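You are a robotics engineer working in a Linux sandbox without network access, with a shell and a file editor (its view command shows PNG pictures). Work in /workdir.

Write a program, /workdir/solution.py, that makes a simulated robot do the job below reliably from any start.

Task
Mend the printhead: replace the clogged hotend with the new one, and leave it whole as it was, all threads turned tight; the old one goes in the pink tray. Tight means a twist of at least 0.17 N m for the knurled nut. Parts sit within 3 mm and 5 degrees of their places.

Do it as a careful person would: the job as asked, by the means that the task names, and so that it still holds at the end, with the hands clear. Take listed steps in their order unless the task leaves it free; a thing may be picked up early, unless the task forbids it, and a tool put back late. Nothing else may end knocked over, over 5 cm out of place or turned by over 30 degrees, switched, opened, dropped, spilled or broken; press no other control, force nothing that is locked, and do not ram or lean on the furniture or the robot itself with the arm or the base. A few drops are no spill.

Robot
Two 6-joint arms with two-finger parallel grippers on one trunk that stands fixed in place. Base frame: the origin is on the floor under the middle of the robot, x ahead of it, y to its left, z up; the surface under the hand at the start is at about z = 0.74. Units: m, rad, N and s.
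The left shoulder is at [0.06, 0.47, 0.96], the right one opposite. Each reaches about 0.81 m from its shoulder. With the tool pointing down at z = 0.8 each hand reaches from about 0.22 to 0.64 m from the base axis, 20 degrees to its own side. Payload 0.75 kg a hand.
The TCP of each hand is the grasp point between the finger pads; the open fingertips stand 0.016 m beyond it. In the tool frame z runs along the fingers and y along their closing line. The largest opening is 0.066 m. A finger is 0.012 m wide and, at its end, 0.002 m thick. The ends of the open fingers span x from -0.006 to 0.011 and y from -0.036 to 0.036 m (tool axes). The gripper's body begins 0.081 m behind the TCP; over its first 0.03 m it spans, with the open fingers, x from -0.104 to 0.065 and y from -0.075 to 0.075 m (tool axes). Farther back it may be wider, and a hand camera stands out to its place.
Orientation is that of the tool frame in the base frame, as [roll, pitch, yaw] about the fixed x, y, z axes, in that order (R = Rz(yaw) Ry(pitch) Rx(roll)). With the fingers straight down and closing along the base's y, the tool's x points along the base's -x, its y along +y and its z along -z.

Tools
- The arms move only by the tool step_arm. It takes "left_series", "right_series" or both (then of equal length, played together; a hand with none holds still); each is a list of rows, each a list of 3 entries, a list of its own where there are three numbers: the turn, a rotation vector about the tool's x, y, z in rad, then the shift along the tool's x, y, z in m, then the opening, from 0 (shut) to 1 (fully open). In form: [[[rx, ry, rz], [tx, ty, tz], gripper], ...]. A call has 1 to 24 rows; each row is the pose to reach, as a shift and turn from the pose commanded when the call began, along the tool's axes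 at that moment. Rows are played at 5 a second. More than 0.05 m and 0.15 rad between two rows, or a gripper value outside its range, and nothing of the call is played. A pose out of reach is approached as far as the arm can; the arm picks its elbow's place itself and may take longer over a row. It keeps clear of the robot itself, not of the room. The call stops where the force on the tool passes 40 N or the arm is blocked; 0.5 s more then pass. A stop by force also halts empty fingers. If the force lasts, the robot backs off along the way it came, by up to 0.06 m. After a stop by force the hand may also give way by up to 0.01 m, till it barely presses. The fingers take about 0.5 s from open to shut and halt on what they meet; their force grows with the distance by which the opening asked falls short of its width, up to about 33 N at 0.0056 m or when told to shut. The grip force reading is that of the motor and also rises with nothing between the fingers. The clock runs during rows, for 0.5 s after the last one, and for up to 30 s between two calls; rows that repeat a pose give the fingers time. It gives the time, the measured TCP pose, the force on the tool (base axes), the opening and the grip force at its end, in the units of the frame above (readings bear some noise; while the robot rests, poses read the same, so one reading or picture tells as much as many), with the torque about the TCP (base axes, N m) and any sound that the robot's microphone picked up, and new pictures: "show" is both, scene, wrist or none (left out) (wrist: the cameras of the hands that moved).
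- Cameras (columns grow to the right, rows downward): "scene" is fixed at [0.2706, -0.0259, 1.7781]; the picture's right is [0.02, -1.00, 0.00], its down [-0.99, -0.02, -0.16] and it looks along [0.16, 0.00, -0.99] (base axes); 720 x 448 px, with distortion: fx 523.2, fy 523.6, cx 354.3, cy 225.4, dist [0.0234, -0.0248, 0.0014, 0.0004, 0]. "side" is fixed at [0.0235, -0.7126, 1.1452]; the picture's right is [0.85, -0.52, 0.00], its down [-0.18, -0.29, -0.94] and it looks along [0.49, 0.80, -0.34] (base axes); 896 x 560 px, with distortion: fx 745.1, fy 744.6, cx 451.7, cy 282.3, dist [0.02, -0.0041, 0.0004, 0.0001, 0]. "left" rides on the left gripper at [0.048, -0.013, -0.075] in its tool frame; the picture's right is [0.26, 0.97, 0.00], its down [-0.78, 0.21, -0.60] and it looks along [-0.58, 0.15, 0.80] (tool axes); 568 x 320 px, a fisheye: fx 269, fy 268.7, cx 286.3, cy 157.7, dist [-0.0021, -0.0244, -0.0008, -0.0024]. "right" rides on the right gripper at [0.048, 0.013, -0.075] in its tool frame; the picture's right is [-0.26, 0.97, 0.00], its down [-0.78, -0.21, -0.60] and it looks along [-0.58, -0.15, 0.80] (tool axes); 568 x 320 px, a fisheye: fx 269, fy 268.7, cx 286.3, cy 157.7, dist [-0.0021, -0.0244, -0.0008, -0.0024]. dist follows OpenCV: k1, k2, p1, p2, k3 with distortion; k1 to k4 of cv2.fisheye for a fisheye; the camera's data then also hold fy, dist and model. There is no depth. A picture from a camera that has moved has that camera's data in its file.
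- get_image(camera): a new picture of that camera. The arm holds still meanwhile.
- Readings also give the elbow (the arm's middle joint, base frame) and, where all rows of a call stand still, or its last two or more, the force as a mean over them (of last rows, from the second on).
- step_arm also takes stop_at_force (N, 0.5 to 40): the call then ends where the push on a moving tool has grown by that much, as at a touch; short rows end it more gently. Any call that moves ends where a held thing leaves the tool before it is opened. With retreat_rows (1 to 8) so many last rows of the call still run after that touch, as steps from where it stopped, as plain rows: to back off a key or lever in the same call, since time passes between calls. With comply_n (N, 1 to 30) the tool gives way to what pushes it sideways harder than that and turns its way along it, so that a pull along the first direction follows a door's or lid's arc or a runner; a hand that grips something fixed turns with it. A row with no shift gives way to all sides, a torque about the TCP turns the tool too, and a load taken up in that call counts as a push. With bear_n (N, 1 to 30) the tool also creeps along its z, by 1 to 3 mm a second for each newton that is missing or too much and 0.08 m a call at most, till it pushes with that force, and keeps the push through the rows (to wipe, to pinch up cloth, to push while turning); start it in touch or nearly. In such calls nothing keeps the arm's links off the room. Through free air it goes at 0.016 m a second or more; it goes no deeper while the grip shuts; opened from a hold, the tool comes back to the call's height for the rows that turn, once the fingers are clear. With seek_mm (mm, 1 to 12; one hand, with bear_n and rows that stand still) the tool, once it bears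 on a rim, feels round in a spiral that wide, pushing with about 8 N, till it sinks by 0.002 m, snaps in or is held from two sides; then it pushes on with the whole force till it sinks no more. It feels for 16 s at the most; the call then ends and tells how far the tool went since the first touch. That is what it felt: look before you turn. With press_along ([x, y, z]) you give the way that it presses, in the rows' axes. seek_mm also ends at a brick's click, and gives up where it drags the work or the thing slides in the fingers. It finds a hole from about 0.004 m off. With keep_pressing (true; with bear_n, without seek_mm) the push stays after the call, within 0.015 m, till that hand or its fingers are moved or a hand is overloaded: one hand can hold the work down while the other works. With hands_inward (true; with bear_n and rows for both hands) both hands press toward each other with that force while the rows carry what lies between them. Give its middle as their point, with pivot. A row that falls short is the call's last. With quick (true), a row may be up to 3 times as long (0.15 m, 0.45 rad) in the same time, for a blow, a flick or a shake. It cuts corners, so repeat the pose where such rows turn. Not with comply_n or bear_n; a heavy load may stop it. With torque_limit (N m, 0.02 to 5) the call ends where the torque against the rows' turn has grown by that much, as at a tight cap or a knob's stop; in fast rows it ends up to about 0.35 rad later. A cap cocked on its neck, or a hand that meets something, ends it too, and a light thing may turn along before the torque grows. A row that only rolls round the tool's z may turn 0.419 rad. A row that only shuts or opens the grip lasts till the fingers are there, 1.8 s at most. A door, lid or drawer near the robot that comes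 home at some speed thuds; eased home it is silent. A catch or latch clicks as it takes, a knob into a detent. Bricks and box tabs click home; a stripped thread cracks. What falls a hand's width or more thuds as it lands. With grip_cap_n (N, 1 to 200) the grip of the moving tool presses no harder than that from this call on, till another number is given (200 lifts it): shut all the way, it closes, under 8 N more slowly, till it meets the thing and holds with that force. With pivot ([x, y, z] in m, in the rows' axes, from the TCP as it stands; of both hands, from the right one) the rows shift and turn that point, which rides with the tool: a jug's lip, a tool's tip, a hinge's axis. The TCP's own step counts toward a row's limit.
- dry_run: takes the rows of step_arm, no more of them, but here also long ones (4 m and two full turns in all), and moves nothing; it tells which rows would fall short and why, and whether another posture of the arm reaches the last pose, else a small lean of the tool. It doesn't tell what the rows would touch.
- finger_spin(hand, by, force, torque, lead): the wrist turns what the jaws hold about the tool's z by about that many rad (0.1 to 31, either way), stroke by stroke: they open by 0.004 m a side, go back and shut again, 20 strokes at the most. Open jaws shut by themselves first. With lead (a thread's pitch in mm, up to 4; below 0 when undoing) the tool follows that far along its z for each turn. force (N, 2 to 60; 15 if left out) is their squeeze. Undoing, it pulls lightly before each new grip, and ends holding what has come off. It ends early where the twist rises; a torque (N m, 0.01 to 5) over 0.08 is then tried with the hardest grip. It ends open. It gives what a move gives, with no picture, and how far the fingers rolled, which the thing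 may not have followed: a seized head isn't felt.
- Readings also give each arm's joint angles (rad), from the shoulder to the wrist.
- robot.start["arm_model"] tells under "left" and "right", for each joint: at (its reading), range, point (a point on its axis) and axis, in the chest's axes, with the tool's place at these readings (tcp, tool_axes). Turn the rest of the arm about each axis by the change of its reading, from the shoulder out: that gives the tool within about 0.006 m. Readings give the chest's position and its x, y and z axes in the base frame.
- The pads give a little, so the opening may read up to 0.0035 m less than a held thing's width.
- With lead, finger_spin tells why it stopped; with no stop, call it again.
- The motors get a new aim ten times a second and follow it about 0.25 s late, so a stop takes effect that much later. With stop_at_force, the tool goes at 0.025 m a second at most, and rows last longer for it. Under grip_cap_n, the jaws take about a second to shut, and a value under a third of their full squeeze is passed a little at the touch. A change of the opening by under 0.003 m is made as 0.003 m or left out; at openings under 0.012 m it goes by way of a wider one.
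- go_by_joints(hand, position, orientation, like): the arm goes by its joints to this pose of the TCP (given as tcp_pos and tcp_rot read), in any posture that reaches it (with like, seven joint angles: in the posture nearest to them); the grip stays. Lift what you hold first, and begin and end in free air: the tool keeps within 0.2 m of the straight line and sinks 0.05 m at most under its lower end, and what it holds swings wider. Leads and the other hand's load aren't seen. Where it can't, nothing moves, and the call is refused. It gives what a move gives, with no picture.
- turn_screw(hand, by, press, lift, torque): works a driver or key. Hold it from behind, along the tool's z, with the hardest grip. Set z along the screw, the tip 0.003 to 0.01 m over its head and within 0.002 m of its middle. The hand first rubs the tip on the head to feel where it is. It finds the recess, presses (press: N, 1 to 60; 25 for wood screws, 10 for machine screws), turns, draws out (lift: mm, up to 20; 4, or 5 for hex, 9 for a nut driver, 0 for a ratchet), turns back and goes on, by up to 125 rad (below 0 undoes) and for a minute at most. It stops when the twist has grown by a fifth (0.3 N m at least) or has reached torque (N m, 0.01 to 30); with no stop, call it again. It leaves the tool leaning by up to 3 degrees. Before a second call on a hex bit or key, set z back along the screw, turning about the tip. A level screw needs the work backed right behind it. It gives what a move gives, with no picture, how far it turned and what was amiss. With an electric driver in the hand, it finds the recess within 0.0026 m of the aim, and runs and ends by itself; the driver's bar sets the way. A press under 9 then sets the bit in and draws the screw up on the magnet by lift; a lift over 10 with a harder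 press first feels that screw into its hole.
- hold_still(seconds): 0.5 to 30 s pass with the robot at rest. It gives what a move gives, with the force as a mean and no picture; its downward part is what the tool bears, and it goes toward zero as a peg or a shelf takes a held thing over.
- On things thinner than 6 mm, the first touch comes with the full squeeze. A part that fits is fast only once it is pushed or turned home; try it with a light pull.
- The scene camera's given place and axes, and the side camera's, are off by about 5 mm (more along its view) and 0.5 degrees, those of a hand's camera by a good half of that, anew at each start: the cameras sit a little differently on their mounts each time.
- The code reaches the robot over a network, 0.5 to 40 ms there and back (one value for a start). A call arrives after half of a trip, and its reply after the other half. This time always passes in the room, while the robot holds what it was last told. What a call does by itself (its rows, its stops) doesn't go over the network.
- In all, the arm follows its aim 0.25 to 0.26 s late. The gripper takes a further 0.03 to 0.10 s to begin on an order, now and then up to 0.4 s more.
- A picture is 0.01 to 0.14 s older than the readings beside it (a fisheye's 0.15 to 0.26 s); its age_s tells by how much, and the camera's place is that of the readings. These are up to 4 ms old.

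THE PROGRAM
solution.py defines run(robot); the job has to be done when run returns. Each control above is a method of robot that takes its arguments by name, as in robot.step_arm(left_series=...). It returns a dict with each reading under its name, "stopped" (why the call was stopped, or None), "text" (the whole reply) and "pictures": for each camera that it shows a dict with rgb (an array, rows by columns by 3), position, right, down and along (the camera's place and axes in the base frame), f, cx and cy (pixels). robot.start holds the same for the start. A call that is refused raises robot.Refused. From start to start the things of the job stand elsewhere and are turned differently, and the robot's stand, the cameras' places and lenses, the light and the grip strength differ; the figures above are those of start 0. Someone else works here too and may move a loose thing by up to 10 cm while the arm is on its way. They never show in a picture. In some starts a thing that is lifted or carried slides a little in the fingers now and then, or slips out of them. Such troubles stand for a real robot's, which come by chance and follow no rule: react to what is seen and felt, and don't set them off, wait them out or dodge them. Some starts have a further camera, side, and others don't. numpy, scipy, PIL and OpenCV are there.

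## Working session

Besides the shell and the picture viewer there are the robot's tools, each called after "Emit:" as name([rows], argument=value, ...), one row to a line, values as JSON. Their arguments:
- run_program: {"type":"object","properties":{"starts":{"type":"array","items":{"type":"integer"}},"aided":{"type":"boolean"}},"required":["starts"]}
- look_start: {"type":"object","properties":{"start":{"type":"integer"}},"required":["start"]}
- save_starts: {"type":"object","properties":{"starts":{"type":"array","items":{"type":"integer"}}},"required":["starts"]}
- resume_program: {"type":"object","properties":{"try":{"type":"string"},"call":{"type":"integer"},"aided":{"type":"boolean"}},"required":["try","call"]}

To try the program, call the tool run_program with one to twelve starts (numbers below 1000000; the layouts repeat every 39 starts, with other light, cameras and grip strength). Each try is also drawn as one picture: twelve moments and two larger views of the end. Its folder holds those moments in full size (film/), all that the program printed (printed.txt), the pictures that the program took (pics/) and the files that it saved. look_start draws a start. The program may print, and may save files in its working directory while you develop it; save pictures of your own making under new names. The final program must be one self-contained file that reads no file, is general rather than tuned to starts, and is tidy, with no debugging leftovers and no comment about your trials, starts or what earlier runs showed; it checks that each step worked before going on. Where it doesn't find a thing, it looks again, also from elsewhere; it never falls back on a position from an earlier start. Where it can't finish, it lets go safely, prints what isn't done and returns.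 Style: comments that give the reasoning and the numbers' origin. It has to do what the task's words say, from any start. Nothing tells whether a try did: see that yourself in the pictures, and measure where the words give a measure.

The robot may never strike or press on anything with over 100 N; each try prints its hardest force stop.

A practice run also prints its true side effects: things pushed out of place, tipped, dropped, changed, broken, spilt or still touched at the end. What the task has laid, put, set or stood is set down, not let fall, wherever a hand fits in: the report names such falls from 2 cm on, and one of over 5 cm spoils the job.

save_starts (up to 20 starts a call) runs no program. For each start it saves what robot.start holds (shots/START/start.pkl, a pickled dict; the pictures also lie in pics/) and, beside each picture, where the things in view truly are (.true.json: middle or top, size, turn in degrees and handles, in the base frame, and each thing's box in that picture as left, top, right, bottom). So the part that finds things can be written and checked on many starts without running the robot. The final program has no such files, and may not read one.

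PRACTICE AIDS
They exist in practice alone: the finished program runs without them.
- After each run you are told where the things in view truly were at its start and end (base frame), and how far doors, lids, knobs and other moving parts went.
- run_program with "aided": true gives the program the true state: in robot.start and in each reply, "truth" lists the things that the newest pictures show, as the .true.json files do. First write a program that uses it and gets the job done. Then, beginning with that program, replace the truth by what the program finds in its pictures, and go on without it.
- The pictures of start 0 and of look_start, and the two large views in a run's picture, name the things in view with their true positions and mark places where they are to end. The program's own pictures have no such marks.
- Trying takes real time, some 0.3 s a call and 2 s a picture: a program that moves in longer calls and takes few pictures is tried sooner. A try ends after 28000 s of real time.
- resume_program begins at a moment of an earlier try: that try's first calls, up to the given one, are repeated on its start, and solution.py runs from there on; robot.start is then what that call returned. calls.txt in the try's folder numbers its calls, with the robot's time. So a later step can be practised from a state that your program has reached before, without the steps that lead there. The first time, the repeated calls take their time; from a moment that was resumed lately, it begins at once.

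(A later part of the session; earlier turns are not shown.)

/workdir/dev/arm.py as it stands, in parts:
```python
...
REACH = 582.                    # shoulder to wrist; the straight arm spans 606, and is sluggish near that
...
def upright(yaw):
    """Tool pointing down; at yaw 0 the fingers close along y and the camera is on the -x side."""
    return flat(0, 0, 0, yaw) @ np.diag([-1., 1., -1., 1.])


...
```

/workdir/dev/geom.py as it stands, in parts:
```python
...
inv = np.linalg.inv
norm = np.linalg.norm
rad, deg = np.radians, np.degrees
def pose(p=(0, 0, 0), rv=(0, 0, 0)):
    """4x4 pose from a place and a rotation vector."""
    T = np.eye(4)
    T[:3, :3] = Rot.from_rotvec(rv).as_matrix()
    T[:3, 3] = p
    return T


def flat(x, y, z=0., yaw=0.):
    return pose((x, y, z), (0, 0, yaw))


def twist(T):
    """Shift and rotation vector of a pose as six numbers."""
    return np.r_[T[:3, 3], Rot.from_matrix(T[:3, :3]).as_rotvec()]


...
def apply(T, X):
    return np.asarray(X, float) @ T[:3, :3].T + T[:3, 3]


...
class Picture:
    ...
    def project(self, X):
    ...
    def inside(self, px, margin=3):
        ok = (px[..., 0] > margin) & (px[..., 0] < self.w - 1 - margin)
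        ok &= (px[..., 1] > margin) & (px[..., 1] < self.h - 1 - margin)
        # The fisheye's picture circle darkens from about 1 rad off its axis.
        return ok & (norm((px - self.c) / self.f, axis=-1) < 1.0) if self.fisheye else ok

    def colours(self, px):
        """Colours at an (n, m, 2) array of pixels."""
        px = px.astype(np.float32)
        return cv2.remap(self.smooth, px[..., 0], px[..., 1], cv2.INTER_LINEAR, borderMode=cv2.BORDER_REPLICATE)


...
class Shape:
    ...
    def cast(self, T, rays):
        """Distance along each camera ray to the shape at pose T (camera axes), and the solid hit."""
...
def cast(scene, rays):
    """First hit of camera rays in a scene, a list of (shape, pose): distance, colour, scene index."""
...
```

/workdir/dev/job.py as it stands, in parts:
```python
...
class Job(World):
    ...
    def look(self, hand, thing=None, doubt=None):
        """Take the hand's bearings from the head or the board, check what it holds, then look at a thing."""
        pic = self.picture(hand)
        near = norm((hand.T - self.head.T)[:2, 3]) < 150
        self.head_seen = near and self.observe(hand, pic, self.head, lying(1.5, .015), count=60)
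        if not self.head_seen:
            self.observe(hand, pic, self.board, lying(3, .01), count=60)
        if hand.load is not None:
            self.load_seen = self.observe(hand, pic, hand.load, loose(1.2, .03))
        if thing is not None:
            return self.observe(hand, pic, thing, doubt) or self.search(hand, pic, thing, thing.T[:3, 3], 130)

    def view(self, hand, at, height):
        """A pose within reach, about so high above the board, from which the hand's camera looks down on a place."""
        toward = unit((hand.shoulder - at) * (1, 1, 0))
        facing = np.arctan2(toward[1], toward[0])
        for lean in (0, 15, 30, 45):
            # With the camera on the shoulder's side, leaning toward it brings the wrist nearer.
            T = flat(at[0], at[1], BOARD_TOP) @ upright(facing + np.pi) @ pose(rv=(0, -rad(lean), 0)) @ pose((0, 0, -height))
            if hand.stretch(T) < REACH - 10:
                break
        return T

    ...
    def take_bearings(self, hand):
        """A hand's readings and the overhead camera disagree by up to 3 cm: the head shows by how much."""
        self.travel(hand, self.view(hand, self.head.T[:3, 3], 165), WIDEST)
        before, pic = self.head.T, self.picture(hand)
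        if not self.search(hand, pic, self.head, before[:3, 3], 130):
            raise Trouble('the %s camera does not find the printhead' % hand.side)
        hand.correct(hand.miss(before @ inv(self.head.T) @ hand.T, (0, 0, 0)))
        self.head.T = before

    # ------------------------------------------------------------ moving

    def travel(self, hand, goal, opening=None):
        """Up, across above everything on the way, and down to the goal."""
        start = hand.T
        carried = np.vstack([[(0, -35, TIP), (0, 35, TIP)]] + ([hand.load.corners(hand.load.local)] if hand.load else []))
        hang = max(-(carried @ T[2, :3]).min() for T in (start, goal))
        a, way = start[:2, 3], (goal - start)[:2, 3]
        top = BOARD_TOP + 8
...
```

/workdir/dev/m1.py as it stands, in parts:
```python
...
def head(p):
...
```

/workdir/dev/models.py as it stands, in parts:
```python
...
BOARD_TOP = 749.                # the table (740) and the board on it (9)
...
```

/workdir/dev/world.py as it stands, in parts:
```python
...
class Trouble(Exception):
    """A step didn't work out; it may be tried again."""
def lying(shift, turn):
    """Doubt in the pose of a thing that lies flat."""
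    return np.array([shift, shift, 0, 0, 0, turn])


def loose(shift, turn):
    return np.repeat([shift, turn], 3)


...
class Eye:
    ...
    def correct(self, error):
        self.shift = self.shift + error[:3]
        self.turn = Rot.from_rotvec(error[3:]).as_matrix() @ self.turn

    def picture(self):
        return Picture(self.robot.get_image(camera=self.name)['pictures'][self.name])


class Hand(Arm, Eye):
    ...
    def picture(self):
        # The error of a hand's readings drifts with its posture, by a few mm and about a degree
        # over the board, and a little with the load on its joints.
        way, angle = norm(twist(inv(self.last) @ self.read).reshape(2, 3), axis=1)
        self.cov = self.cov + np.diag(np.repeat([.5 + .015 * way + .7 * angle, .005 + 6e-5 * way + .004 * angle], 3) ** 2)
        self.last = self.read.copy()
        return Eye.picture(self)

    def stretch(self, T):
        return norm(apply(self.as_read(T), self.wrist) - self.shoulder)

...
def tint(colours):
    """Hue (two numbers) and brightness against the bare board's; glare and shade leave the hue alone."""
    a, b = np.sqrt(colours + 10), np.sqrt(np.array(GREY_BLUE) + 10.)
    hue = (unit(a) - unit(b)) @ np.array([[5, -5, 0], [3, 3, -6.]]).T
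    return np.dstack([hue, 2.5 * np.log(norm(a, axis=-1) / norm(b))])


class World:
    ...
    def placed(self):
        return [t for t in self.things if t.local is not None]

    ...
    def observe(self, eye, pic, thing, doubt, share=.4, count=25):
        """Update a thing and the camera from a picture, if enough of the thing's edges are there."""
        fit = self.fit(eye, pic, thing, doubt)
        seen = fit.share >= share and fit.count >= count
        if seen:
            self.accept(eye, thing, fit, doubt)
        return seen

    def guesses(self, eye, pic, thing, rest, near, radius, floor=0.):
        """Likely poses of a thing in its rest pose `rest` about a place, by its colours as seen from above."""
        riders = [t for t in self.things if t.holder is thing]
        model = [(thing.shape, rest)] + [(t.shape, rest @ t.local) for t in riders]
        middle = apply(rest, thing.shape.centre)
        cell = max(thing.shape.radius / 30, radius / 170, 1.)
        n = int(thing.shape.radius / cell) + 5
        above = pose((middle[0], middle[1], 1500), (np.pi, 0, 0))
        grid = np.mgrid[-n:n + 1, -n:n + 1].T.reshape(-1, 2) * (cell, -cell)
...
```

View /workdir/v/a.png

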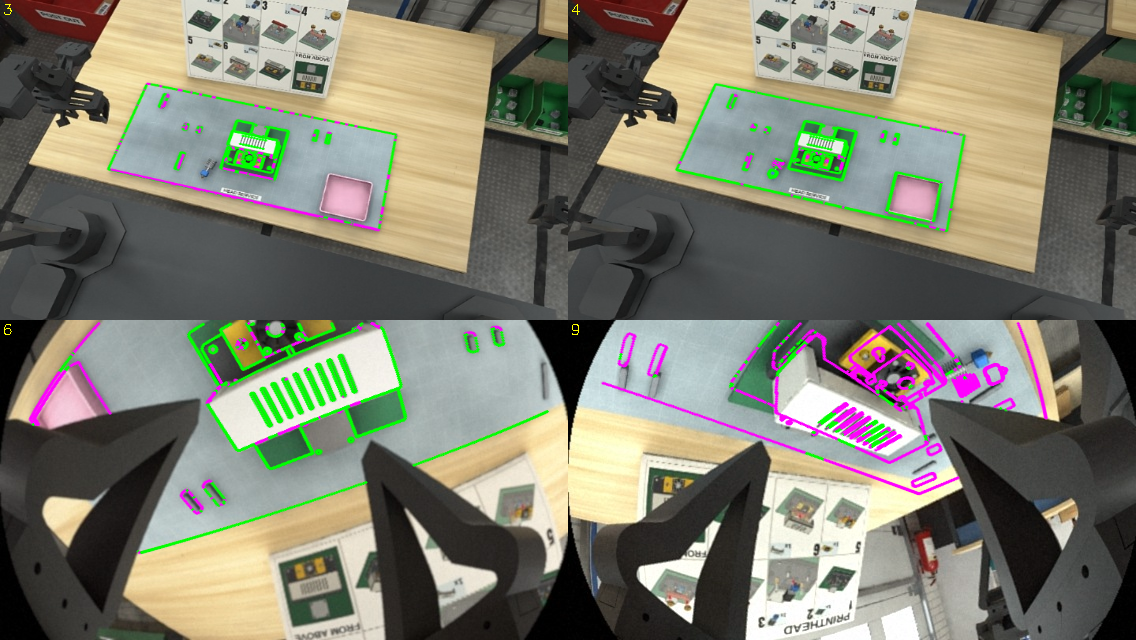

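```bash
cd /workdir; python3 - <<'E'
s=open('dev/job.py').read()
a=s.index("        for lean in (0, 15, 30, 45):");b=s.index("            if hand.stretch(T) < REACH - 10")
s=s[:a]+'''        for lean in (0, 10, 20, 30, 40):
            # The camera is on the shoulder's side and looks outward past the fingertips, 22 degrees
            # off the tool's axis; leaning toward the shoulder brings the wrist nearer still.
            ahead = (height + 75) * np.tan(rad(22)) - 48
            T = flat(at[0], at[1], BOARD_TOP) @ upright(facing + np.pi) @ pose(rv=(0, -rad(lean), 0)) @ pose((ahead, 0, -height))
'''+s[b:]
a=s.index("        before, pic = self.head.T, self.picture(hand)");b=s.index("    # ------------------------------------------------------------ moving")
s=s[:a]+'''        pic = self.picture(hand)
        self.line_up(hand, pic, self.head.T[:3, 3])
        hand.cov = np.diag(loose(6, .06)) ** 2
        if not self.observe(hand, pic, self.head, lying(1.5, .015), count=60):
            raise Trouble('the %s camera does not find the printhead' % hand.side)

'''+s[b:]
open('dev/job.py','w').write(s)
s=open('dev/world.py').read()
a=s.index("    def guesses(")
s=s[:a]+'''    def line_up(self, eye, pic, at):
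        """Shift and turn the camera's pose till the colours about a place fall roughly where the picture has them."""
        px = np.mgrid[4:pic.w:7, 4:pic.h:7].reshape(2, -1).T
        rays, scene = pic.rays(px[pic.inside(px)]), self.scene(eye, self.placed())
        depth, colour, _ = cast(scene[:-2], rays)
        X = apply(eye.camera, rays * np.minimum(depth, 9999)[:, None])
        near = norm(X - at, axis=1) < 125
        X, want = X[near], tint(colour[near][None])
        fingers = np.zeros((pic.h, pic.w), np.uint8)
        for shape, T in scene[-2:]:
            for solid in shape.solids:
                if apply(T, solid.corners)[:, 2].min() > -30 and norm(T[:3, 3]) < 100:
                    cv2.fillConvexPoly(fingers, cv2.convexHull(pic.project(apply(T, solid.corners)).astype(np.int32)), 1)
        moves = [pose(at) @ flat(x, y, 0, rad(a)) @ pose(-at) for x, y, a in product(range(-44, 45, 4), range(-44, 45, 4), (-6, -2, 2, 6))]
        px = np.array([pic.project(apply(inv(D @ eye.camera), X)) for D in moves])
        valid = pic.inside(px) & (cv2.remap(fingers, *px.astype(np.float32).transpose(2, 0, 1), cv2.INTER_NEAREST) == 0)
        wrong = np.minimum(np.sum((tint(pic.colours(px)) - want) ** 2, 2), .5)
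        T = moves[np.argmin(np.sum(wrong * valid, 1) / np.maximum(valid.sum(1), 1) + .02 * ~valid.any(1))] @ eye.T
        eye.correct(np.r_[T[:3, 3] - eye.T[:3, 3], twist(T @ inv(eye.T))[3:]])

'''+s[a:]
open('dev/world.py','w').write(s)
E
dev/build
```

```text
(no output)
```

Emit:
run_program(starts=[8], aided=true)

```text
start 8: the program ran to its end; ended at 30 s after 14 calls; force stops 0; side effects: none; picture: runs/019_start8/film.png
truly, at the start (base frame, m): printhead middle [0.423, 0.156, 0.781], turned -89.0 degrees; new hotend middle [0.329, 0.262, 0.757], turned -101.0 degrees; fan duct middle [0.375, 0.155, 0.801], turned -89.0 degrees; head cover middle [0.418, 0.156, 0.802], turned -89.0 degrees; clogged hotend middle [0.4, 0.156, 0.785], turned -89.0 degrees; pink tray top [0.343, -0.116, 0.753], turned -89.0 degrees; scrap tray middle [0.343, -0.116, 0.759], turned -89.0 degrees; print head kit board middle [0.418, 0.156, 0.748], turned -89.0 degrees; print head leaflet middle [0.731, 0.223, 0.873], turned -86.0 degrees
truly, at the end (base frame, m): printhead middle [0.423, 0.156, 0.781], turned -89.0 degrees; new hotend middle [0.329, 0.262, 0.757], turned -101.0 degrees; fan duct middle [0.375, 0.155, 0.801], turned -89.0 degrees; head cover middle [0.418, 0.156, 0.802], turned -89.0 degrees; clogged hotend middle [0.4, 0.156, 0.785], turned -89.0 degrees; pink tray top [0.343, -0.116, 0.753], turned -89.0 degrees; print head kit board middle [0.418, 0.156, 0.748], turned -89.0 degrees; scrap tray middle [0.343, -0.116, 0.759], turned -89.0 degrees; print head leaflet middle [0.731, 0.223, 0.873], turned -86.0 degrees
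== 0 call 0 t 0 cpu 0: find the things
    3 s printhead 0.85 417 [-1.5  0.7  0.5  0.   0.1  0.7]
    4 s board 0.95 1158 [-2.2 -1.4 -0.4 -0.1 -0.1 -0.1]
    4 s printhead 0.90 863 [-3.8  1.9  0.3  0.  -0.  -0.1]
    4 s tray 0.97 397 [-2.   2.   0.2 -0.  -0.   0.5]
    4 s tray 0.97 397 [-2.   2.   0.2 -0.  -0.   0.5]
    4 s tray 0.61 241 [-4.2  4.6 -0.   0.   0.   0.6]
    4 s new hotend 0.62 341 [ 0.6 -1.4  0.1  2.7 -1.2  1.3]
    4 s new hotend 0.63 324 [ 0.3 -0.5  0.3  4.5 -4.3  6.6]
    4 s new hotend 0.59 312 [ 0.6 -2.3  0.   3.4  0.9 -4.2]
   truth new hotend [-107.6  -87.1    8. ] -12/0; fan duct [  0.2 -43.   52. ] 0/0; head cover [-0.1  0.  53. ] 0/0; clogged hotend [ -0.4 -18.   36. ] 0/0; print head kit board [-0.1  0.  -1. ] 0/0; scrap tray [270.6 -79.7  10. ] 0/0
== 1 call 4 t 6 cpu 7: take the cover off
    6 l printhead 0.79 625 [-1.1  1.2 -1.1  2.1 -0.1 -0.9]
    9 r printhead 0.54 185 [ 1.6  2.4 -3.7 -1.7 -2.7  2.7]
  9 stance (-45, 52, -45) 0.52
    12 r printhead 0.41 125 [-5.9  4.   1.9  0.3  0.4  0.4]
    14 r printhead 0.31 107 [-2.8 -1.2  2.4 -0.2 -1.1 -0.3]
    14 r board 1.00 102 [ 0.5 -6.2  7.1 -1.1 -0.8 -1. ]
Traceback (most recent call last):
  File "solution.py", line 1500, in run
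    (job.attempt(step) if hasattr(job, 'attempt') else step()); compare(job)
                                                       ~~~~^^
  File "solution.py", line 1230, in cover_off
    self.hold_head_down()
    ~~~~~~~~~~~~~~~~~~~^^
  File "solution.py", line 1212, in hold_head_down
    self.see(hand, self.old)
    ~~~~~~~~^^^^^^^^^^^^^^^^
  File "solution.py", line 1053, in see
    raise Trouble('the printhead is not where it was')
<run_path>.Trouble: the printhead is not where it was
```

```bash
cd /workdir; ls; ls dev; wc -l dev/*.py; cat dev/build
```

```text
__pycache__
crop.py
dev
pics
runs
shots
solution.py
start0
v
PA.pkl
PH.pkl
an1.py
an2.py
an3.py
an4.py
an5.py
an6.py
arm.py
arm0.py
base.py
build
dbg.py
e1.py
e10.py
e2.py
e3.py
e4.py
e5.py
e6.py
e7.py
e8.py
e9.py
f1.py
f2.py
f3.py
f4.py
f5.py
f6.py
f7.py
geom.py
job.py
kin.py
m1.py
mk
model0.py
models.py
plot.py
rec.py
show.py
sv.py
t1.py
t2.py
t3.py
t4.py
track.py
util.py
world.py
xp.py
    13 dev/an1.py
    20 dev/an2.py
    10 dev/an3.py
    12 dev/an4.py
    15 dev/an5.py
    16 dev/an6.py
   169 dev/arm.py
   132 dev/arm0.py
    41 dev/base.py
    87 dev/dbg.py
    12 dev/e1.py
    11 dev/e10.py
    18 dev/e2.py
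    25 dev/e3.py
    20 dev/e4.py
    12 dev/e5.py
    16 dev/e6.py
    30 dev/e7.py
    27 dev/e8.py
    22 dev/e9.py
    23 dev/f1.py
    31 dev/f2.py
    42 dev/f3.py
     7 dev/f4.py
    15 dev/f5.py
    30 dev/f6.py
    12 dev/f7.py
   209 dev/geom.py
   472 dev/job.py
    23 dev/kin.py
    73 dev/m1.py
    15 dev/model0.py
   117 dev/models.py
    16 dev/plot.py
    18 dev/rec.py
    12 dev/show.py
    18 dev/sv.py
    15 dev/t1.py
     9 dev/t2.py
    18 dev/t3.py
    20 dev/t4.py
    95 dev/track.py
    60 dev/util.py
   359 dev/world.py
    80 dev/xp.py
  2497 total
#!/bin/sh
# usage: dev/build ["python settings"]
cd /workdir; cat dev/geom.py dev/track.py dev/models.py dev/arm.py dev/world.py dev/job.py dev/dbg.py > solution.py; echo "$1" >> solution.py; python3 -m py_compile solution.py
```

```bash
cd /workdir/dev; cat geom.py track.py
```

```text
from functools import lru_cache
from itertools import product

import cv2
import numpy as np
from scipy.spatial.transform import Rotation as Rot

inv = np.linalg.inv
norm = np.linalg.norm
rad, deg = np.radians, np.degrees


def pose(p=(0, 0, 0), rv=(0, 0, 0)):
    """4x4 pose from a place and a rotation vector."""
    T = np.eye(4)
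    T[:3, :3] = Rot.from_rotvec(rv).as_matrix()
    T[:3, 3] = p
    return T


def flat(x, y, z=0., yaw=0.):
    return pose((x, y, z), (0, 0, yaw))


def twist(T):
    """Shift and rotation vector of a pose as six numbers."""
    return np.r_[T[:3, 3], Rot.from_matrix(T[:3, :3]).as_rotvec()]


def untwist(x):
    return pose(x[:3], x[3:])


def apply(T, X):
    return np.asarray(X, float) @ T[:3, :3].T + T[:3, 3]


def yaw_of(T):
    return np.arctan2(T[1, 0] - T[0, 1], T[0, 0] + T[1, 1])


def tilt_of(T):
    return np.arccos(np.clip(T[2, 2], -1, 1))


def raised(T, height):
    return pose((0, 0, height)) @ T


def unit(v):
    return v / np.maximum(norm(v, axis=-1, keepdims=True), 1e-12)


class Picture:
    """A camera picture with its lens, and its read pose in the base frame (mm)."""

    def __init__(self, d):
        self.rgb = np.asarray(d['rgb'])
        self.h, self.w = self.rgb.shape[:2]
        self.f = np.array([d['f'], d.get('fy', d['f'])])
        self.c = np.array([d['cx'], d['cy']])
        self.k = np.r_[d.get('dist', ()), np.zeros(5)][:5]
        self.fisheye = d.get('model') == 'fisheye'
        self.read = pose(np.array(d['position']) * 1000)
        self.read[:3, :3] = Rot.from_matrix(np.array([d['right'], d['down'], d['along']]).T).as_matrix()
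        self.smooth = cv2.GaussianBlur(self.rgb.astype(np.float32), (0, 0), 0.7)

    def project(self, X):
        k = self.k
        if self.fisheye:
            r = np.maximum(np.hypot(X[..., 0], X[..., 1]), 1e-9)
            a = np.minimum(np.arctan2(r, X[..., 2]), 1.5)
            s = a * a
            xy = X[..., :2] * (a * (1 + s * (k[0] + s * (k[1] + s * (k[2] + s * k[3])))) / r)[..., None]
        else:
            z = np.maximum(X[..., 2], 1e-6)
            x, y = np.clip(X[..., 0] / z, -1.3, 1.3), np.clip(X[..., 1] / z, -1.3, 1.3)
            s = x * x + y * y
            g = 1 + s * (k[0] + s * (k[1] + s * k[4]))
            xy = np.stack([x * g + 2 * k[2] * x * y + k[3] * (s + 2 * x * x),
                           y * g + 2 * k[3] * x * y + k[2] * (s + 2 * y * y)], -1)
        return xy * self.f + self.c

    def rays(self, px):
        """Unit rays (camera axes) through pixels."""
        px = np.asarray(px, float)
        xy = (px - self.c) / self.f
        k = self.k
        if self.fisheye:
            r = np.maximum(norm(xy, axis=-1), 1e-9)
            a = r.copy()
            for _ in range(8):
                s = np.minimum(a, 1.35) ** 2
                a = r / (1 + s * (k[0] + s * (k[1] + s * (k[2] + s * k[3]))))
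            return np.concatenate([xy * (np.sin(a) / r)[..., None], np.cos(a)[..., None]], -1)
        X = np.concatenate([xy, np.ones(xy.shape[:-1] + (1,))], -1)
        for _ in range(5):
            X[..., :2] += (px - self.project(X)) / self.f
        return unit(X)

    def inside(self, px, margin=3):
        ok = (px[..., 0] > margin) & (px[..., 0] < self.w - 1 - margin)
        ok &= (px[..., 1] > margin) & (px[..., 1] < self.h - 1 - margin)
        # The fisheye's picture circle darkens from about 1 rad off its axis.
        return ok & (norm((px - self.c) / self.f, axis=-1) < 1.0) if self.fisheye else ok

    def colours(self, px):
        """Colours at an (n, m, 2) array of pixels."""
        px = px.astype(np.float32)
        return cv2.remap(self.smooth, px[..., 0], px[..., 1], cv2.INTER_LINEAR, borderMode=cv2.BORDER_REPLICATE)


class Solid:
    """A convex prism: a polygon (counter-clockwise) drawn out from z0 to z1, then placed."""

    def __init__(self, polygon, z0, z1, colour, place=None, top=None, edges=True):
        low = np.c_[polygon, np.full(len(polygon), z0)]
        high = np.c_[polygon if top is None else top, np.full(len(low), z1)]
        if place is not None:
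            low, high = apply(place, low), apply(place, high)
        low1, high1 = np.roll(low, -1, 0), np.roll(high, -1, 0)
        side = unit(np.cross(low1 - low, high - low))
        up = np.tile((np.eye(4) if place is None else place)[:3, 2], (len(low), 1))
        self.normals = np.vstack([side, up[:1], -up[:1]])
        self.offsets = np.sum(self.normals * np.vstack([low, high[:1], low[:1]]), 1)
        self.colour = colour
        self.corners = np.vstack([low, high])
        # An edge: its ends and the normals of the two faces that meet in it.
        self.edges = np.stack([np.vstack([low, high, low]), np.vstack([low1, high1, high]),
                               np.vstack([side, side, side]), np.vstack([-up, up, np.roll(side, 1, 0)])], 1)
        if not edges:
            self.edges = self.edges[:0]


def rect(x0, x1, y0, y1, r=0.):
    if not r:
        return np.array([(x0, y0), (x1, y0), (x1, y1), (x0, y1)], float)
    centres = [(x1 - r, y1 - r), (x0 + r, y1 - r), (x0 + r, y0 + r), (x1 - r, y0 + r)]
    return np.array([(x + r * np.cos(a), y + r * np.sin(a))
                     for i, (x, y) in enumerate(centres) for a in rad(90 * i + np.array([0, 30, 60, 90]))])


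def ring(x, y, r, n=12):
    a = (np.arange(n) + .5) * 2 * np.pi / n
    return np.c_[x + r * np.cos(a), y + r * np.sin(a)] if n > 16 else np.c_[
        x + r * (1 + 3.3 / n ** 2) * np.cos(a), y + r * (1 + 3.3 / n ** 2) * np.sin(a)]


def box(x0, x1, y0, y1, z0, z1, colour, r=0., **more):
    return Solid(rect(x0, x1, y0, y1, r), z0, z1, colour, **more)


def rod(x, y, r, z0, z1, colour, n=12, **more):
    return Solid(ring(x, y, r, n), z0, z1, colour, **more)


class Shape:
    """A rigid thing made of solids, with points strewn along its edges."""

    def __init__(self, solids, spacing=1.5, counts=None):
        self.solids = solids
        self.normals = np.vstack([s.normals for s in solids]).astype(np.float32)
        self.offsets = np.concatenate([s.offsets for s in solids]).astype(np.float32)
        self.first = np.cumsum([0] + [len(s.offsets) for s in solids])[:-1]
        self.colours = np.array([s.colour for s in solids], float)
        self.corners = np.vstack([s.corners for s in solids])
        self.centre = (self.corners.max(0) + self.corners.min(0)) / 2
        self.radius = norm(self.corners - self.centre, axis=1).max()
        edges = np.vstack([s.edges for s in solids])
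        length = norm(edges[:, 1] - edges[:, 0], axis=1)
        self.counts = np.round(length / spacing + .2).astype(int) if counts is None else counts
        share = np.concatenate([(np.arange(n) + .5) / max(n, 1) for n in self.counts] + [[]])
        self.owner = np.repeat(np.repeat(np.arange(len(solids)), [len(s.edges) for s in solids]), self.counts)
        edges = np.repeat(edges, self.counts, 0)
        self.points = edges[:, 0] + share[:, None] * (edges[:, 1] - edges[:, 0])
        self.tangents = unit(edges[:, 1] - edges[:, 0])
        self.faces = edges[:, 2:]

    def distance(self, X):
        """About how far each point (shape's frame) lies outside the shape; below 0 inside."""
        return np.maximum.reduceat(X @ self.normals.T - self.offsets, self.first, axis=1).min(1)

    def cast(self, T, rays):
        """Distance along each camera ray to the shape at pose T (camera axes), and the solid hit."""
        origin = inv(T)[:3, 3]
        rays = rays @ T[:3, :3]
        dist, which = np.full(len(rays), np.inf), np.zeros(len(rays), int)
        to = self.centre - origin
        near = np.flatnonzero(to @ to - (rays @ to) ** 2 < self.radius ** 2)
        gap = (self.offsets - self.normals @ origin).astype(np.float32)[:, None]
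        for i in range(0, len(near), 1000):
            k = near[i:i + 1000]
            slope = self.normals @ rays[k].T.astype(np.float32) + np.float32(1e-12)
            t = gap / slope
            enter = np.maximum.reduceat(np.where(slope < 0, t, np.float32(-1e9)), self.first)
            leave = np.minimum.reduceat(np.where(slope > 0, t, np.float32(1e9)), self.first)
            enter[(enter > leave) | (enter < 0)] = np.inf
            dist[k], which[k] = enter.min(0), enter.argmin(0)
        return dist, which


def cast(scene, rays):
    """First hit of camera rays in a scene, a list of (shape, pose): distance, colour, scene index."""
    dist, colour, index = np.full(len(rays), np.inf), np.full((len(rays), 3), np.nan), np.full(len(rays), -1)
    for i, (shape, T) in enumerate(scene):
        d, which = shape.cast(T, rays)
        closer = d < dist
        dist[closer], colour[closer], index[closer] = d[closer], shape.colours[which[closer]], i
    return dist, colour, index


class Edges:
    """The edge points of one thing of a scene that the picture should show, and how they look."""

    def __init__(self, pic, scene, index, most=900):
        shape, T = scene[index]
        self.pic, self.shape = pic, shape
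        X = apply(T, shape.points)
        front = np.einsum('nfk,nk->nf', shape.faces @ T[:3, :3].T, X) < 0
        px = pic.project(X)
        # Only outlines count: one face seen, the other turned away; or the rim of a thin marking.
        k = np.flatnonzero((front[:, 0] != front[:, 1]) | (front.all(1) & (np.sum(shape.faces[:, 0] * shape.faces[:, 1], 1) < .5)))
        k = k[pic.inside(px[k]) & (X[k, 2] > 5)]
        if len(k) > 3 * most:
            k = k[np.linspace(0, len(k) - 1, 3 * most).astype(int)]
        k = k[cast(scene, unit(X[k]))[0] > norm(X[k], axis=1) - .8]
        along = unit(pic.project(X[k] + .2 * shape.tangents[k] @ T[:3, :3].T) - px[k])
        across = np.c_[-along[:, 1], along[:, 0]]
        _, a, ia = cast(scene, pic.rays(px[k] - 1.5 * across))
        _, b, ib = cast(scene, pic.rays(px[k] + 1.5 * across))
        own = shape.colours[shape.owner[k]]
        ok = (norm(np.nan_to_num(b - a), axis=1) > 28) & ((ia == index) & (a == own).all(1) | (ib == index) & (b == own).all(1))
        self.k, self.across, self.before, self.after = k[ok], across[ok], a[ok], b[ok]
        self.X = shape.points[self.k]

    def search(self, T, reach):
        """Look across each edge for its step in colour; gives the pixels found and their weights."""
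        px = self.pic.project(apply(T, self.X))
        if not len(px):
            return px, np.zeros(0)
        steps = np.arange(-reach - 2.5, reach + 2.6, .5)
        along = np.c_[self.across[:, 1], -self.across[:, 0]]
        line = px[:, None] + steps[None, :, None] * self.across[:, None]
        seen = np.sqrt(sum(self.pic.colours(line + s * along[:, None]) for s in (-1, 0, 1)) / 3 + 10)
        want = np.sqrt(self.after + 10) - np.sqrt(self.before + 10)
        step = seen[:, 4:] - seen[:, :-4]
        score = np.einsum('nsc,nc->ns', step, unit(want))
        # Both sides have to be of about the right hue, however bright the light on them is.
        hue = unit(seen)
        wrong = (norm(hue[:, :-8] - unit(np.sqrt(self.before + 10))[:, None], axis=2)
                 + norm(hue[:, 8:] - unit(np.sqrt(self.after + 10))[:, None], axis=2))
        mid = score[:, 2:-2]
        peak = (mid >= score[:, 1:-3]) & (mid > score[:, 3:-1])
        offset = steps[4:-4]
        merit = (np.minimum(mid, .5 * norm(want, axis=1)[:, None]) * peak * np.exp(-(wrong / .17) ** 2 / 2)
                 * np.exp(-(offset / (.8 * reach + 1)) ** 2 / 2))
        best = merit.argmax(1)
        rows = np.arange(len(best))
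        a, b, c = (score[rows, best + i] for i in (1, 2, 3))
        shift = offset[best] + .5 * np.clip((a - c) / (2 * np.minimum(a + c - 2 * b, -1e-6)), -.5, .5)
        weight = np.clip((merit[rows, best] - .2) / .6, 0, 1)
        return px + shift[:, None] * self.across, weight


def align(pic, scene, index, sigma, prior=None, reaches=(12, 8, 5, 3, 2), about=None):
    """Move one thing of a scene until its edges lie on the picture's.

    sigma is how far (mm, rad, in the axes of the thing's frame `about`) the prior pose may be off.
    Gives the pose in the camera's axes, the share of edge points that were found there, their
    number, and the pose's covariance.
    """
    scene = list(scene)
    shape, T = scene[index]
    A = np.eye(4) if about is None else about
    prior = T if prior is None else prior
    trust = np.diag(1 / np.asarray(sigma, float) ** 2) if np.ndim(sigma) == 1 else inv(sigma)
    info, edges = trust, None
    for n, reach in enumerate(reaches):
        if edges is None or moved > 1.5:
            scene[index] = (shape, T)
            edges, drawn = Edges(pic, scene, index), T
        if len(edges.X) < 8:
            return Fit(prior, 0., 0, inv(trust))
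        found, weight = edges.search(T, reach)
        local = apply(inv(A), edges.X)
        for scale in (reach * .6, reach * .35, max(reach * .2, .6)):
            F = T @ A
            X = apply(F, local)
            px = pic.project(X)
            slope = np.stack([np.sum((pic.project(X + .05 * F[:3, i]) - px) * edges.across, 1) for i in range(3)], 1) / .05
            J = np.hstack([slope, np.cross(local, slope)])
            miss = np.sum((found - px) * edges.across, 1)
            # Neighbouring points share their errors, so each counts as if it were off by 1.5 px.
            w = weight / (1 + (miss / scale) ** 2) ** 2 / max(1.5, scale) ** 2
            info = J.T @ (J * w[:, None]) + trust
            T = F @ untwist(np.linalg.solve(info, J.T @ (w * miss) + trust @ twist(inv(F) @ prior @ A))) @ inv(A)
        moved = np.percentile(norm(pic.project(apply(T, edges.X)) - pic.project(apply(drawn, edges.X)), axis=1), 90)
    good = (weight > .2) & (np.abs(miss) < 1.2)
    return Fit(T, good.mean(), int(good.sum()), inv(info))


class Fit:
    def __init__(self, T, share, count, cov):
        self.T, self.share, self.count, self.cov = T, share, count, cov
```

```bash
cd /workdir/dev; cat models.py arm.py
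```

```text
# ---------------------------------------------------------------- the things of the job
# Sizes (mm) and colours are those of the parts, measured in the hand camera's pictures. A thing's
# origin is the middle of its underside. The head's x runs along its bar toward the tray, its y
# from the duct to the motor.

GREY_BLUE, WOOD, GREEN, PINK = (138, 150, 155), (195, 170, 120), (54, 95, 70), (196, 142, 166)
WHITE, SILVER, STEEL, ZINC = (195, 197, 188), (160, 161, 163), (150, 150, 155), (132, 133, 137)
SLATE, DARK, SHADE, BLACK = (92, 92, 98), (67, 68, 70), (45, 45, 47), (35, 35, 38)
YELLOW, BRASS, RED, BLUE = (165, 132, 40), (150, 110, 40), (150, 35, 35), (45, 100, 182)
SOOT, CHAR, GOO = (52, 42, 33), (18, 15, 13), (150, 75, 42)
SIDES = (-1, 1)
TIP = 16.                       # fingertips beyond the TCP
BOARD_TOP = 749.                # the table (740) and the board on it (9)
PITCH = 1.                      # of the studs' thread
THREAD = 6.                     # length over which a nut is engaged
RIBS = [(-170, 30, 4, 9, 8), (-210, 30, 4, 9, 8), (-190, -80, 5, 26, 6), (-300, 100, 5, 22, 8),
        (152, 90, 4, 16, 8), (188, 90, 4, 16, 8)]      # on the board: x, y, half sizes, height


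def octagon(x0, x1, y0, y1, c):
    return np.array([(x0 + c, y0), (x1 - c, y0), (x1, y0 + c), (x1, y1 - c),
                     (x1 - c, y1), (x0 + c, y1), (x0, y1 - c), (x0, y0 + c)], float)


def bevelled(x0, x1, y0, y1, z0, z1, c, colour, below=False):
    wide, small = octagon(x0, x1, y0, y1, c), octagon(x0 + c, x1 - c, y0 + c, y1 - c, c / 10)
    solids = [Solid(wide, z0 + c * below, z1 - c, colour), Solid(wide, z1 - c, z1, colour, top=small)]
    return solids + [Solid(small, z0, z0 + c, colour, top=wide)] * below


def rim(x, a, b, wall, z0, z1, side=SHADE, top=SLATE):
    walls = [(x - a, x + a, -b, wall - b), (x - a, x + a, b - wall, b),
             (x - a, x - a + wall, wall - b, b - wall), (x + a - wall, x + a, wall - b, b - wall)]
    return [box(*w, z0, z1 - .1, side) for w in walls] + [box(*w, z1 - .1, z1, top) for w in walls]


def pin(x, y, r, z0, z1, point):
    return [rod(x, y, r, z0, z1 - 2, STEEL), Solid(ring(x, y, r), z1 - 2, z1, STEEL, top=ring(x, y, point))]


def board_shape():
    solids = [box(-370, 370, -150, 150, -9, 0, GREY_BLUE), box(-900, 900, -200, 900, -40, -9, WOOD, edges=False)]
    return Shape(solids + [box(x - a, x + a, y - b, y + b, 0, h, SLATE) for x, y, a, b, h in RIBS], 3)


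def tray_shape():
    return Shape([box(-56, 56, -54, 54, 0, 4, PINK)] + rim(0, 60, 58, 4, 0, 20, PINK, PINK), 3)


def head_shape():
    solids = bevelled(-75, 75, -75, 85, 0, 8.2, 1.8, GREEN) + bevelled(-63.9, 63.9, -57.7, 28.1, 8.2, 28, 3, DARK)
    solids += [box(-21.2, 21.2, 33.8, 76.1, 8.2, 29, BLACK)] + bevelled(-21.2, 21.2, 33.8, 76.1, 29, 33, 2.8, ZINC)
    solids += rim(0, 14.5, 16.5, 2, 28, 33.3)
    for i in SIDES:
        solids += [rod(15.45 * i, 54.95 + 15.45 * j, 2, 33, 33.2, BLACK, 8) for j in SIDES]
        solids += [rod(54.3 * i, -50.1, 3.05, 28, 28.5, STEEL)] + rim(56 * i, 5.9, 18.4, 2.2, 28, 35.7)
        solids += [rod(34 * i, 0, 4.9, 28, 44, BRASS)] + pin(34 * i, 0, 3.1, 44, 64, 2)
        solids += [rod(27 * i, -43, 4, 28, 44, DARK)] + pin(27 * i, -43, 2.2, 44, 56.3, 1.6)
    return Shape(solids, 2)


def hotend_shape(fins, gaps, sock, nozzle, goo=()):
    lengthwise = pose((0, 0, 8), (np.pi / 2, 0, 0))
    solids = [box(-10.9, 10.9, y - .9, y + .9, 0, 16, fins) for y in np.linspace(-12.1, 12.1, 8)]
    solids += [box(-10.3, 10.3, -12, 12, .3, 15.7, gaps, edges=False), rod(0, 0, 1.85, 13, 24.6, STEEL, place=lengthwise),
               rod(0, 0, 3.3, 41.3, 45.3, nozzle, place=lengthwise),
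               Solid(ring(0, 0, 2.7), 45.3, 49, nozzle, top=ring(0, 0, .5), place=lengthwise)]
    return Shape(solids + bevelled(-9.3, 9.3, -41.3, -24.6, 1.6, 14.4, 2.6, sock, True) + list(goo), 1.)


def bar_shape():
    return Shape([box(-44, 44, -9, 9, 0, 9, RED)] + [rod(34 * i, 0, 4, 9, 9.05, BLACK) for i in SIDES], 1.)


def nut_shape():
    return Shape([rod(0, 0, 12.2, 0, 15, BRASS, 24), rod(0, 0, 3, 15, 15.05, BLACK)], .8)


def duct_shape():
    solids = [box(-35.3, 35.3, -17.2, 17.2, 0, 4.8, YELLOW), box(-14.8, 14.8, -14.8, 14.8, 4.8, 16, SHADE),
              rod(0, 0, 5.3, 16, 16.1, STEEL, 16)]
    for i in SIDES:
        solids += [rod(27 * i, 0, 3.6, 4.8, 4.85, DARK)] + [rod(11.46 * i, 11.46 * j, 2.1, 16, 16.2, STEEL, 8) for j in SIDES]
    return Shape(solids, 1.)


def cover_shape():
    solids = bevelled(-61.3, 61.3, -21.3, 21.3, 29, 47, 1.2, WHITE)
    solids += [box(7.53 * i - 1.06, 7.53 * i + 1.06, -12.9, 12.9, 47, 47.05, BLACK) for i in range(-4, 5)]
    for i in SIDES:
        solids += [box(*sorted((55 * i, 61.3 * i)), -21.3, 21.3, 8, 29, WHITE),
                   box(*sorted((53.5 * i, 58.5 * i)), -15, 15, 0, 8, WHITE)]
    return Shape(solids)


@lru_cache(None)
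def finger_shape(opening):
    """Both fingers in the tool frame: two wedges with a round knuckle, and the linkage as a blind."""
    solids = []
    for s in SIDES:
        def wedge(back, front, z0, z1, **more):
            a, b = (rect(x0, x1, *sorted((s * (y0 + opening / 2), s * (y1 + opening / 2)))) for x0, x1, y0, y1 in (back, front))
            return Solid(a, z0, z1, SHADE, top=b, **more)
        solids += [wedge((-20.3, 19.3, 5.45, 24.6), (-1.6, 8.3, .47, 1.95), -38, TIP),
                   wedge((-31.4, 0, 8.4, 22), (-20.3, 0, 5.45, 22), -70, -38),
                   Solid(ring(19.2, 50.7, 8.64, 18), *sorted((s * 6.5, s * 26)), SHADE,
                         place=pose((0, s * opening / 2, 0), (-np.pi / 2, 0, 0))),
                   wedge((-32, 36, 10, 27), (-18, 16, 6, 24), -85, -36, edges=False),
                   wedge((10, 38, 9, 27), (10, 26.8, 6.5, 26), -85, -50.7, edges=False)]
    return Shape(solids)


# The gripper's rail, its camera, and the paddle on the side away from the camera.
GRIPPER_BODY = Shape([box(-35, 35, -75, 75, -95, -60, SHADE), box(35, 65, -35, 35, -115, -68, SHADE),
                      box(-110, -35, -40, 40, -135, -90, SHADE)], 10)


# ---------------------------------------------------------------- the arms

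JOINTS = [0, 1, 3, 4, 5, 6]     # the third reading is of a joint that this arm doesn't have
WIDEST = 66.                    # largest opening
REACH = 582.                    # shoulder to wrist; the straight arm spans 606, and is sluggish near that
STIFFNESS = np.array([200, 200, 200, 45, 45, 10.])     # N m / rad, from the joints' lag under load


def upright(yaw):
    """Tool pointing down; at yaw 0 the fingers close along y and the camera is on the -x side."""
    return flat(0, 0, 0, yaw) @ np.diag([-1., 1., -1., 1.])


class Arm:
    """One arm in the terms of its own readings (base frame, mm)."""

    def __init__(self, robot, side):
        self.robot, self.side = robot, side
        start = robot.start
        model = start['arm_model'][side]
        axes, chest = np.array(start['chest axes']), np.array(start['chest position'])
        self.at = np.array(model['at'])[JOINTS]
        self.limits = np.array(model['range'])[JOINTS]
        self.points = (np.array(model['point'])[JOINTS] @ axes + chest) * 1000
        self.axes = unit(np.array(model['axis'])[JOINTS] @ axes)
        self.home = pose((np.array(model['tcp']) @ axes + chest) * 1000)
        self.home[:3, :3] = Rot.from_matrix((np.array(model['tool_axes']) @ axes).T).as_matrix()
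        self.shoulder, self.wrist = self.points[1], apply(inv(self.home), self.points[4])
        self.note(start)
        self.command = self.read.copy()
        self.grip = min(self.opening / WIDEST, 1.)
        # Friction holds each joint short of its command by `play`, whichever way it comes, and
        # the arm's weight by `sag`. First guesses (degrees); both are learnt from every free move.
        self.play = rad([.12, .75, .4, .15, .25, .2])
        self.sag = rad([.05, -.5, .25, 0., -.2, .1])

    def note(self, reply):
        side = self.side
        self.reply = reply
        self.read = pose(np.array(reply[side + '_tcp_pos']) * 1000)
        self.read[:3, :3] = Rot.from_euler('xyz', reply[side + '_tcp_rot']).as_matrix()
        self.q = self.solve(self.read, np.array(reply[side + '_joint angles'])[JOINTS])
        self.opening = reply[side + '_opening'] * 1000

    def forward(self, q):
        """Tool pose at these joint angles, and its Jacobian (turns count as at a lever of 200 mm)."""
        T, axes, points = np.eye(4), [], []
        turns = Rot.from_rotvec(self.axes * (q - self.at)[:, None]).as_matrix()
        for axis, point, R in zip(self.axes, self.points, turns):
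            axes.append(T[:3, :3] @ axis)
            points.append(apply(T, point))
            E = np.eye(4)
            E[:3, :3], E[:3, 3] = R, point - R @ point
            T = T @ E
        T = T @ self.home
        return T, np.hstack([np.cross(axes, T[:3, 3] - points), np.array(axes) * 200]).T

    def solve(self, T, q):
        """Joint angles near q for a tool pose."""
        q = np.array(q, float)
        for _ in range(25):
            F, J = self.forward(q)
            miss = np.r_[T[:3, 3] - F[:3, 3], 200 * Rot.from_matrix(T[:3, :3] @ F[:3, :3].T).as_rotvec()]
            if norm(miss) < .02:
                break
            q += np.clip(np.linalg.solve(J.T @ J + 4 * np.eye(6), J.T @ miss), -.3, .3)
        return q

    def roll_to(self, T):
        """The turn about the tool's z that leads to T within the last joint's range, and the joints then."""
        roll = yaw_of(inv(self.read) @ T)
        q = self.solve(T @ flat(0, 0, 0, -roll), self.q)
        # The last joint's axis points against the tool's z.
        end = (q[5] - roll + np.pi) % (2 * np.pi) - np.pi
        return q[5] - end, np.r_[q[:5], end]

    @staticmethod
    def line(A, B, step, roll=None):
        """Poses from A to B, no more than `step` and 0.12 rad apart."""
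        D = inv(A) @ B
        roll = yaw_of(D) if roll is None else roll
        swing = twist(D @ flat(0, 0, 0, -roll))[3:]
        n = int(np.ceil(max(norm(D[:3, 3]) / step, (abs(roll) + norm(swing)) / .12, 1)))
        return [A @ pose(D[:3, 3] * s, swing * s) @ flat(0, 0, 0, roll * s) for s in np.arange(1, n + 1) / n]

    def play_rows(self, rows, **options):
        """One call, with rows of turn and shift from the commanded pose; tells whether all were played."""
        series = [[x[3:].tolist(), (x[:3] / 1000).tolist(), self.grip] for x in rows]
        self.note(self.robot.step_arm(**{self.side + '_series': series}, **options))
        done = not self.reply['stopped'] and 'out of reach' not in self.reply['text']
        self.command = self.command @ untwist(rows[-1]) if done else self.read.copy()
        return done

    def send(self, poses, opening=None):
        """Play commanded poses, with long steps divided."""
        if opening is not None:
            self.grip = float(np.clip(opening / WIDEST, 0, 1))
        poses = [T for A, B in zip([self.command] + poses, poses)
                 for T in (self.line(A, B, 45) if (norm(twist(inv(A) @ B).reshape(2, 3), axis=1) > (48, .14)).any() else [B])]
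        return all(self.play_rows([twist(inv(self.command) @ T) for T in poses[i:i + 24]]) for i in range(0, len(poses), 24))

    def lead(self):
        """How far each joint's command is ahead of its reading."""
        return self.solve(self.command, self.q) - self.q

    def led(self, q, lead, T):
        """The command that lies `lead` ahead of the pose T, whose joint angles are q."""
        return self.forward(q + lead)[0] @ inv(self.forward(q)[0]) @ T

    def follow(self, poses, opening=None, free=True):
        """Bring the readings along these poses: each joint is commanded ahead by its play and sag."""
        start = q = last = self.q
        lead, way, commands = self.lead(), np.zeros(6), []
        for T in poses:
            q = self.solve(T, q)
            moving = np.abs(q - last) > rad(.04)
            way, last = np.where(moving, np.sign(q - last), way), np.where(moving, q, last)
            lead = np.where(way != 0, self.sag + way * self.play, np.clip(lead, self.sag - .8 * self.play, self.sag + .8 * self.play))
            commands.append(self.led(q, lead, T))
        done = self.send(commands + commands[-1:], opening)
        if free and done:
            slid = (way != 0) & (way * (self.q - start) > rad(.3))
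            miss = np.clip(np.where(slid, q - self.q, 0), -rad(1), rad(1))
            self.sag += .3 * miss
            self.play = np.clip(self.play + .15 * miss * way, rad(.05), rad(2))
        return done

    def nudge(self, miss, lever, weights):
        """One small correction of the point at `lever` from the TCP (base axes).

        The joints stick and then slip by some 0.2 degrees, so each one that is moved adds an
        error of its own: take the set of joints that promises the least error in all.
        """
        J = self.forward(self.q)[1]
        J[:3] += np.cross(J[3:].T, lever).T / 200
        J, miss = J * weights[:, None], miss * np.repeat([1, 200], 3) * weights

        def outcome(used):
            change = np.linalg.lstsq(J * used, miss, rcond=1e-3)[0] * used
            return np.sum((J @ change - miss) ** 2) + np.sum((rad(.06) * J * used) ** 2) + 500 * change @ change, change
        change = min((outcome(np.array(used)) for used in product((0, 1), repeat=6) if any(used)), key=lambda o: o[0])[1]
        way, lead = np.sign(change), self.lead()
        fresh = change + self.sag + way * self.play
        # A joint that has had this command already, and stuck, is urged a little harder.
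        urged = way * np.maximum(way * fresh, way * lead + rad(.08))
        rest = np.clip(lead, self.sag - .7 * self.play, self.sag + .7 * self.play)
        return self.send([self.led(self.q, np.where(way != 0, urged, rest), self.read)])

    def push(self, force, at):
        """Lead the joints so far that the point `at` of the tool pushes with this force (N, base axes)."""
        T, J = self.forward(self.q)
        lever = T[:3, :3] @ np.asarray(at, float) / 1000
        bend = J.T @ np.r_[np.asarray(force) / 1000, np.cross(lever, force) / 200] / STIFFNESS
        command = self.led(self.q, bend + self.sag + self.play * np.clip(bend / rad(.5), -1, 1), self.read)
        return self.send(self.line(self.command, command, 5) + [command])

    def roll(self, angle, step=rad(22), **options):
        """Turn the last joint alone; a row that only rolls may be up to 24 degrees long."""
        left = abs(angle)
        while left > 1e-6:
            now = min(left, 23 * step)
            n = int(np.ceil(now / step - 1e-6))
            rows = [np.array([0, 0, 0, 0, 0, np.sign(angle) * now * min(i, n) / n]) for i in range(1, n + 2)]
            if not self.play_rows(rows, **options):
                return False
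            left -= now
        return True
```

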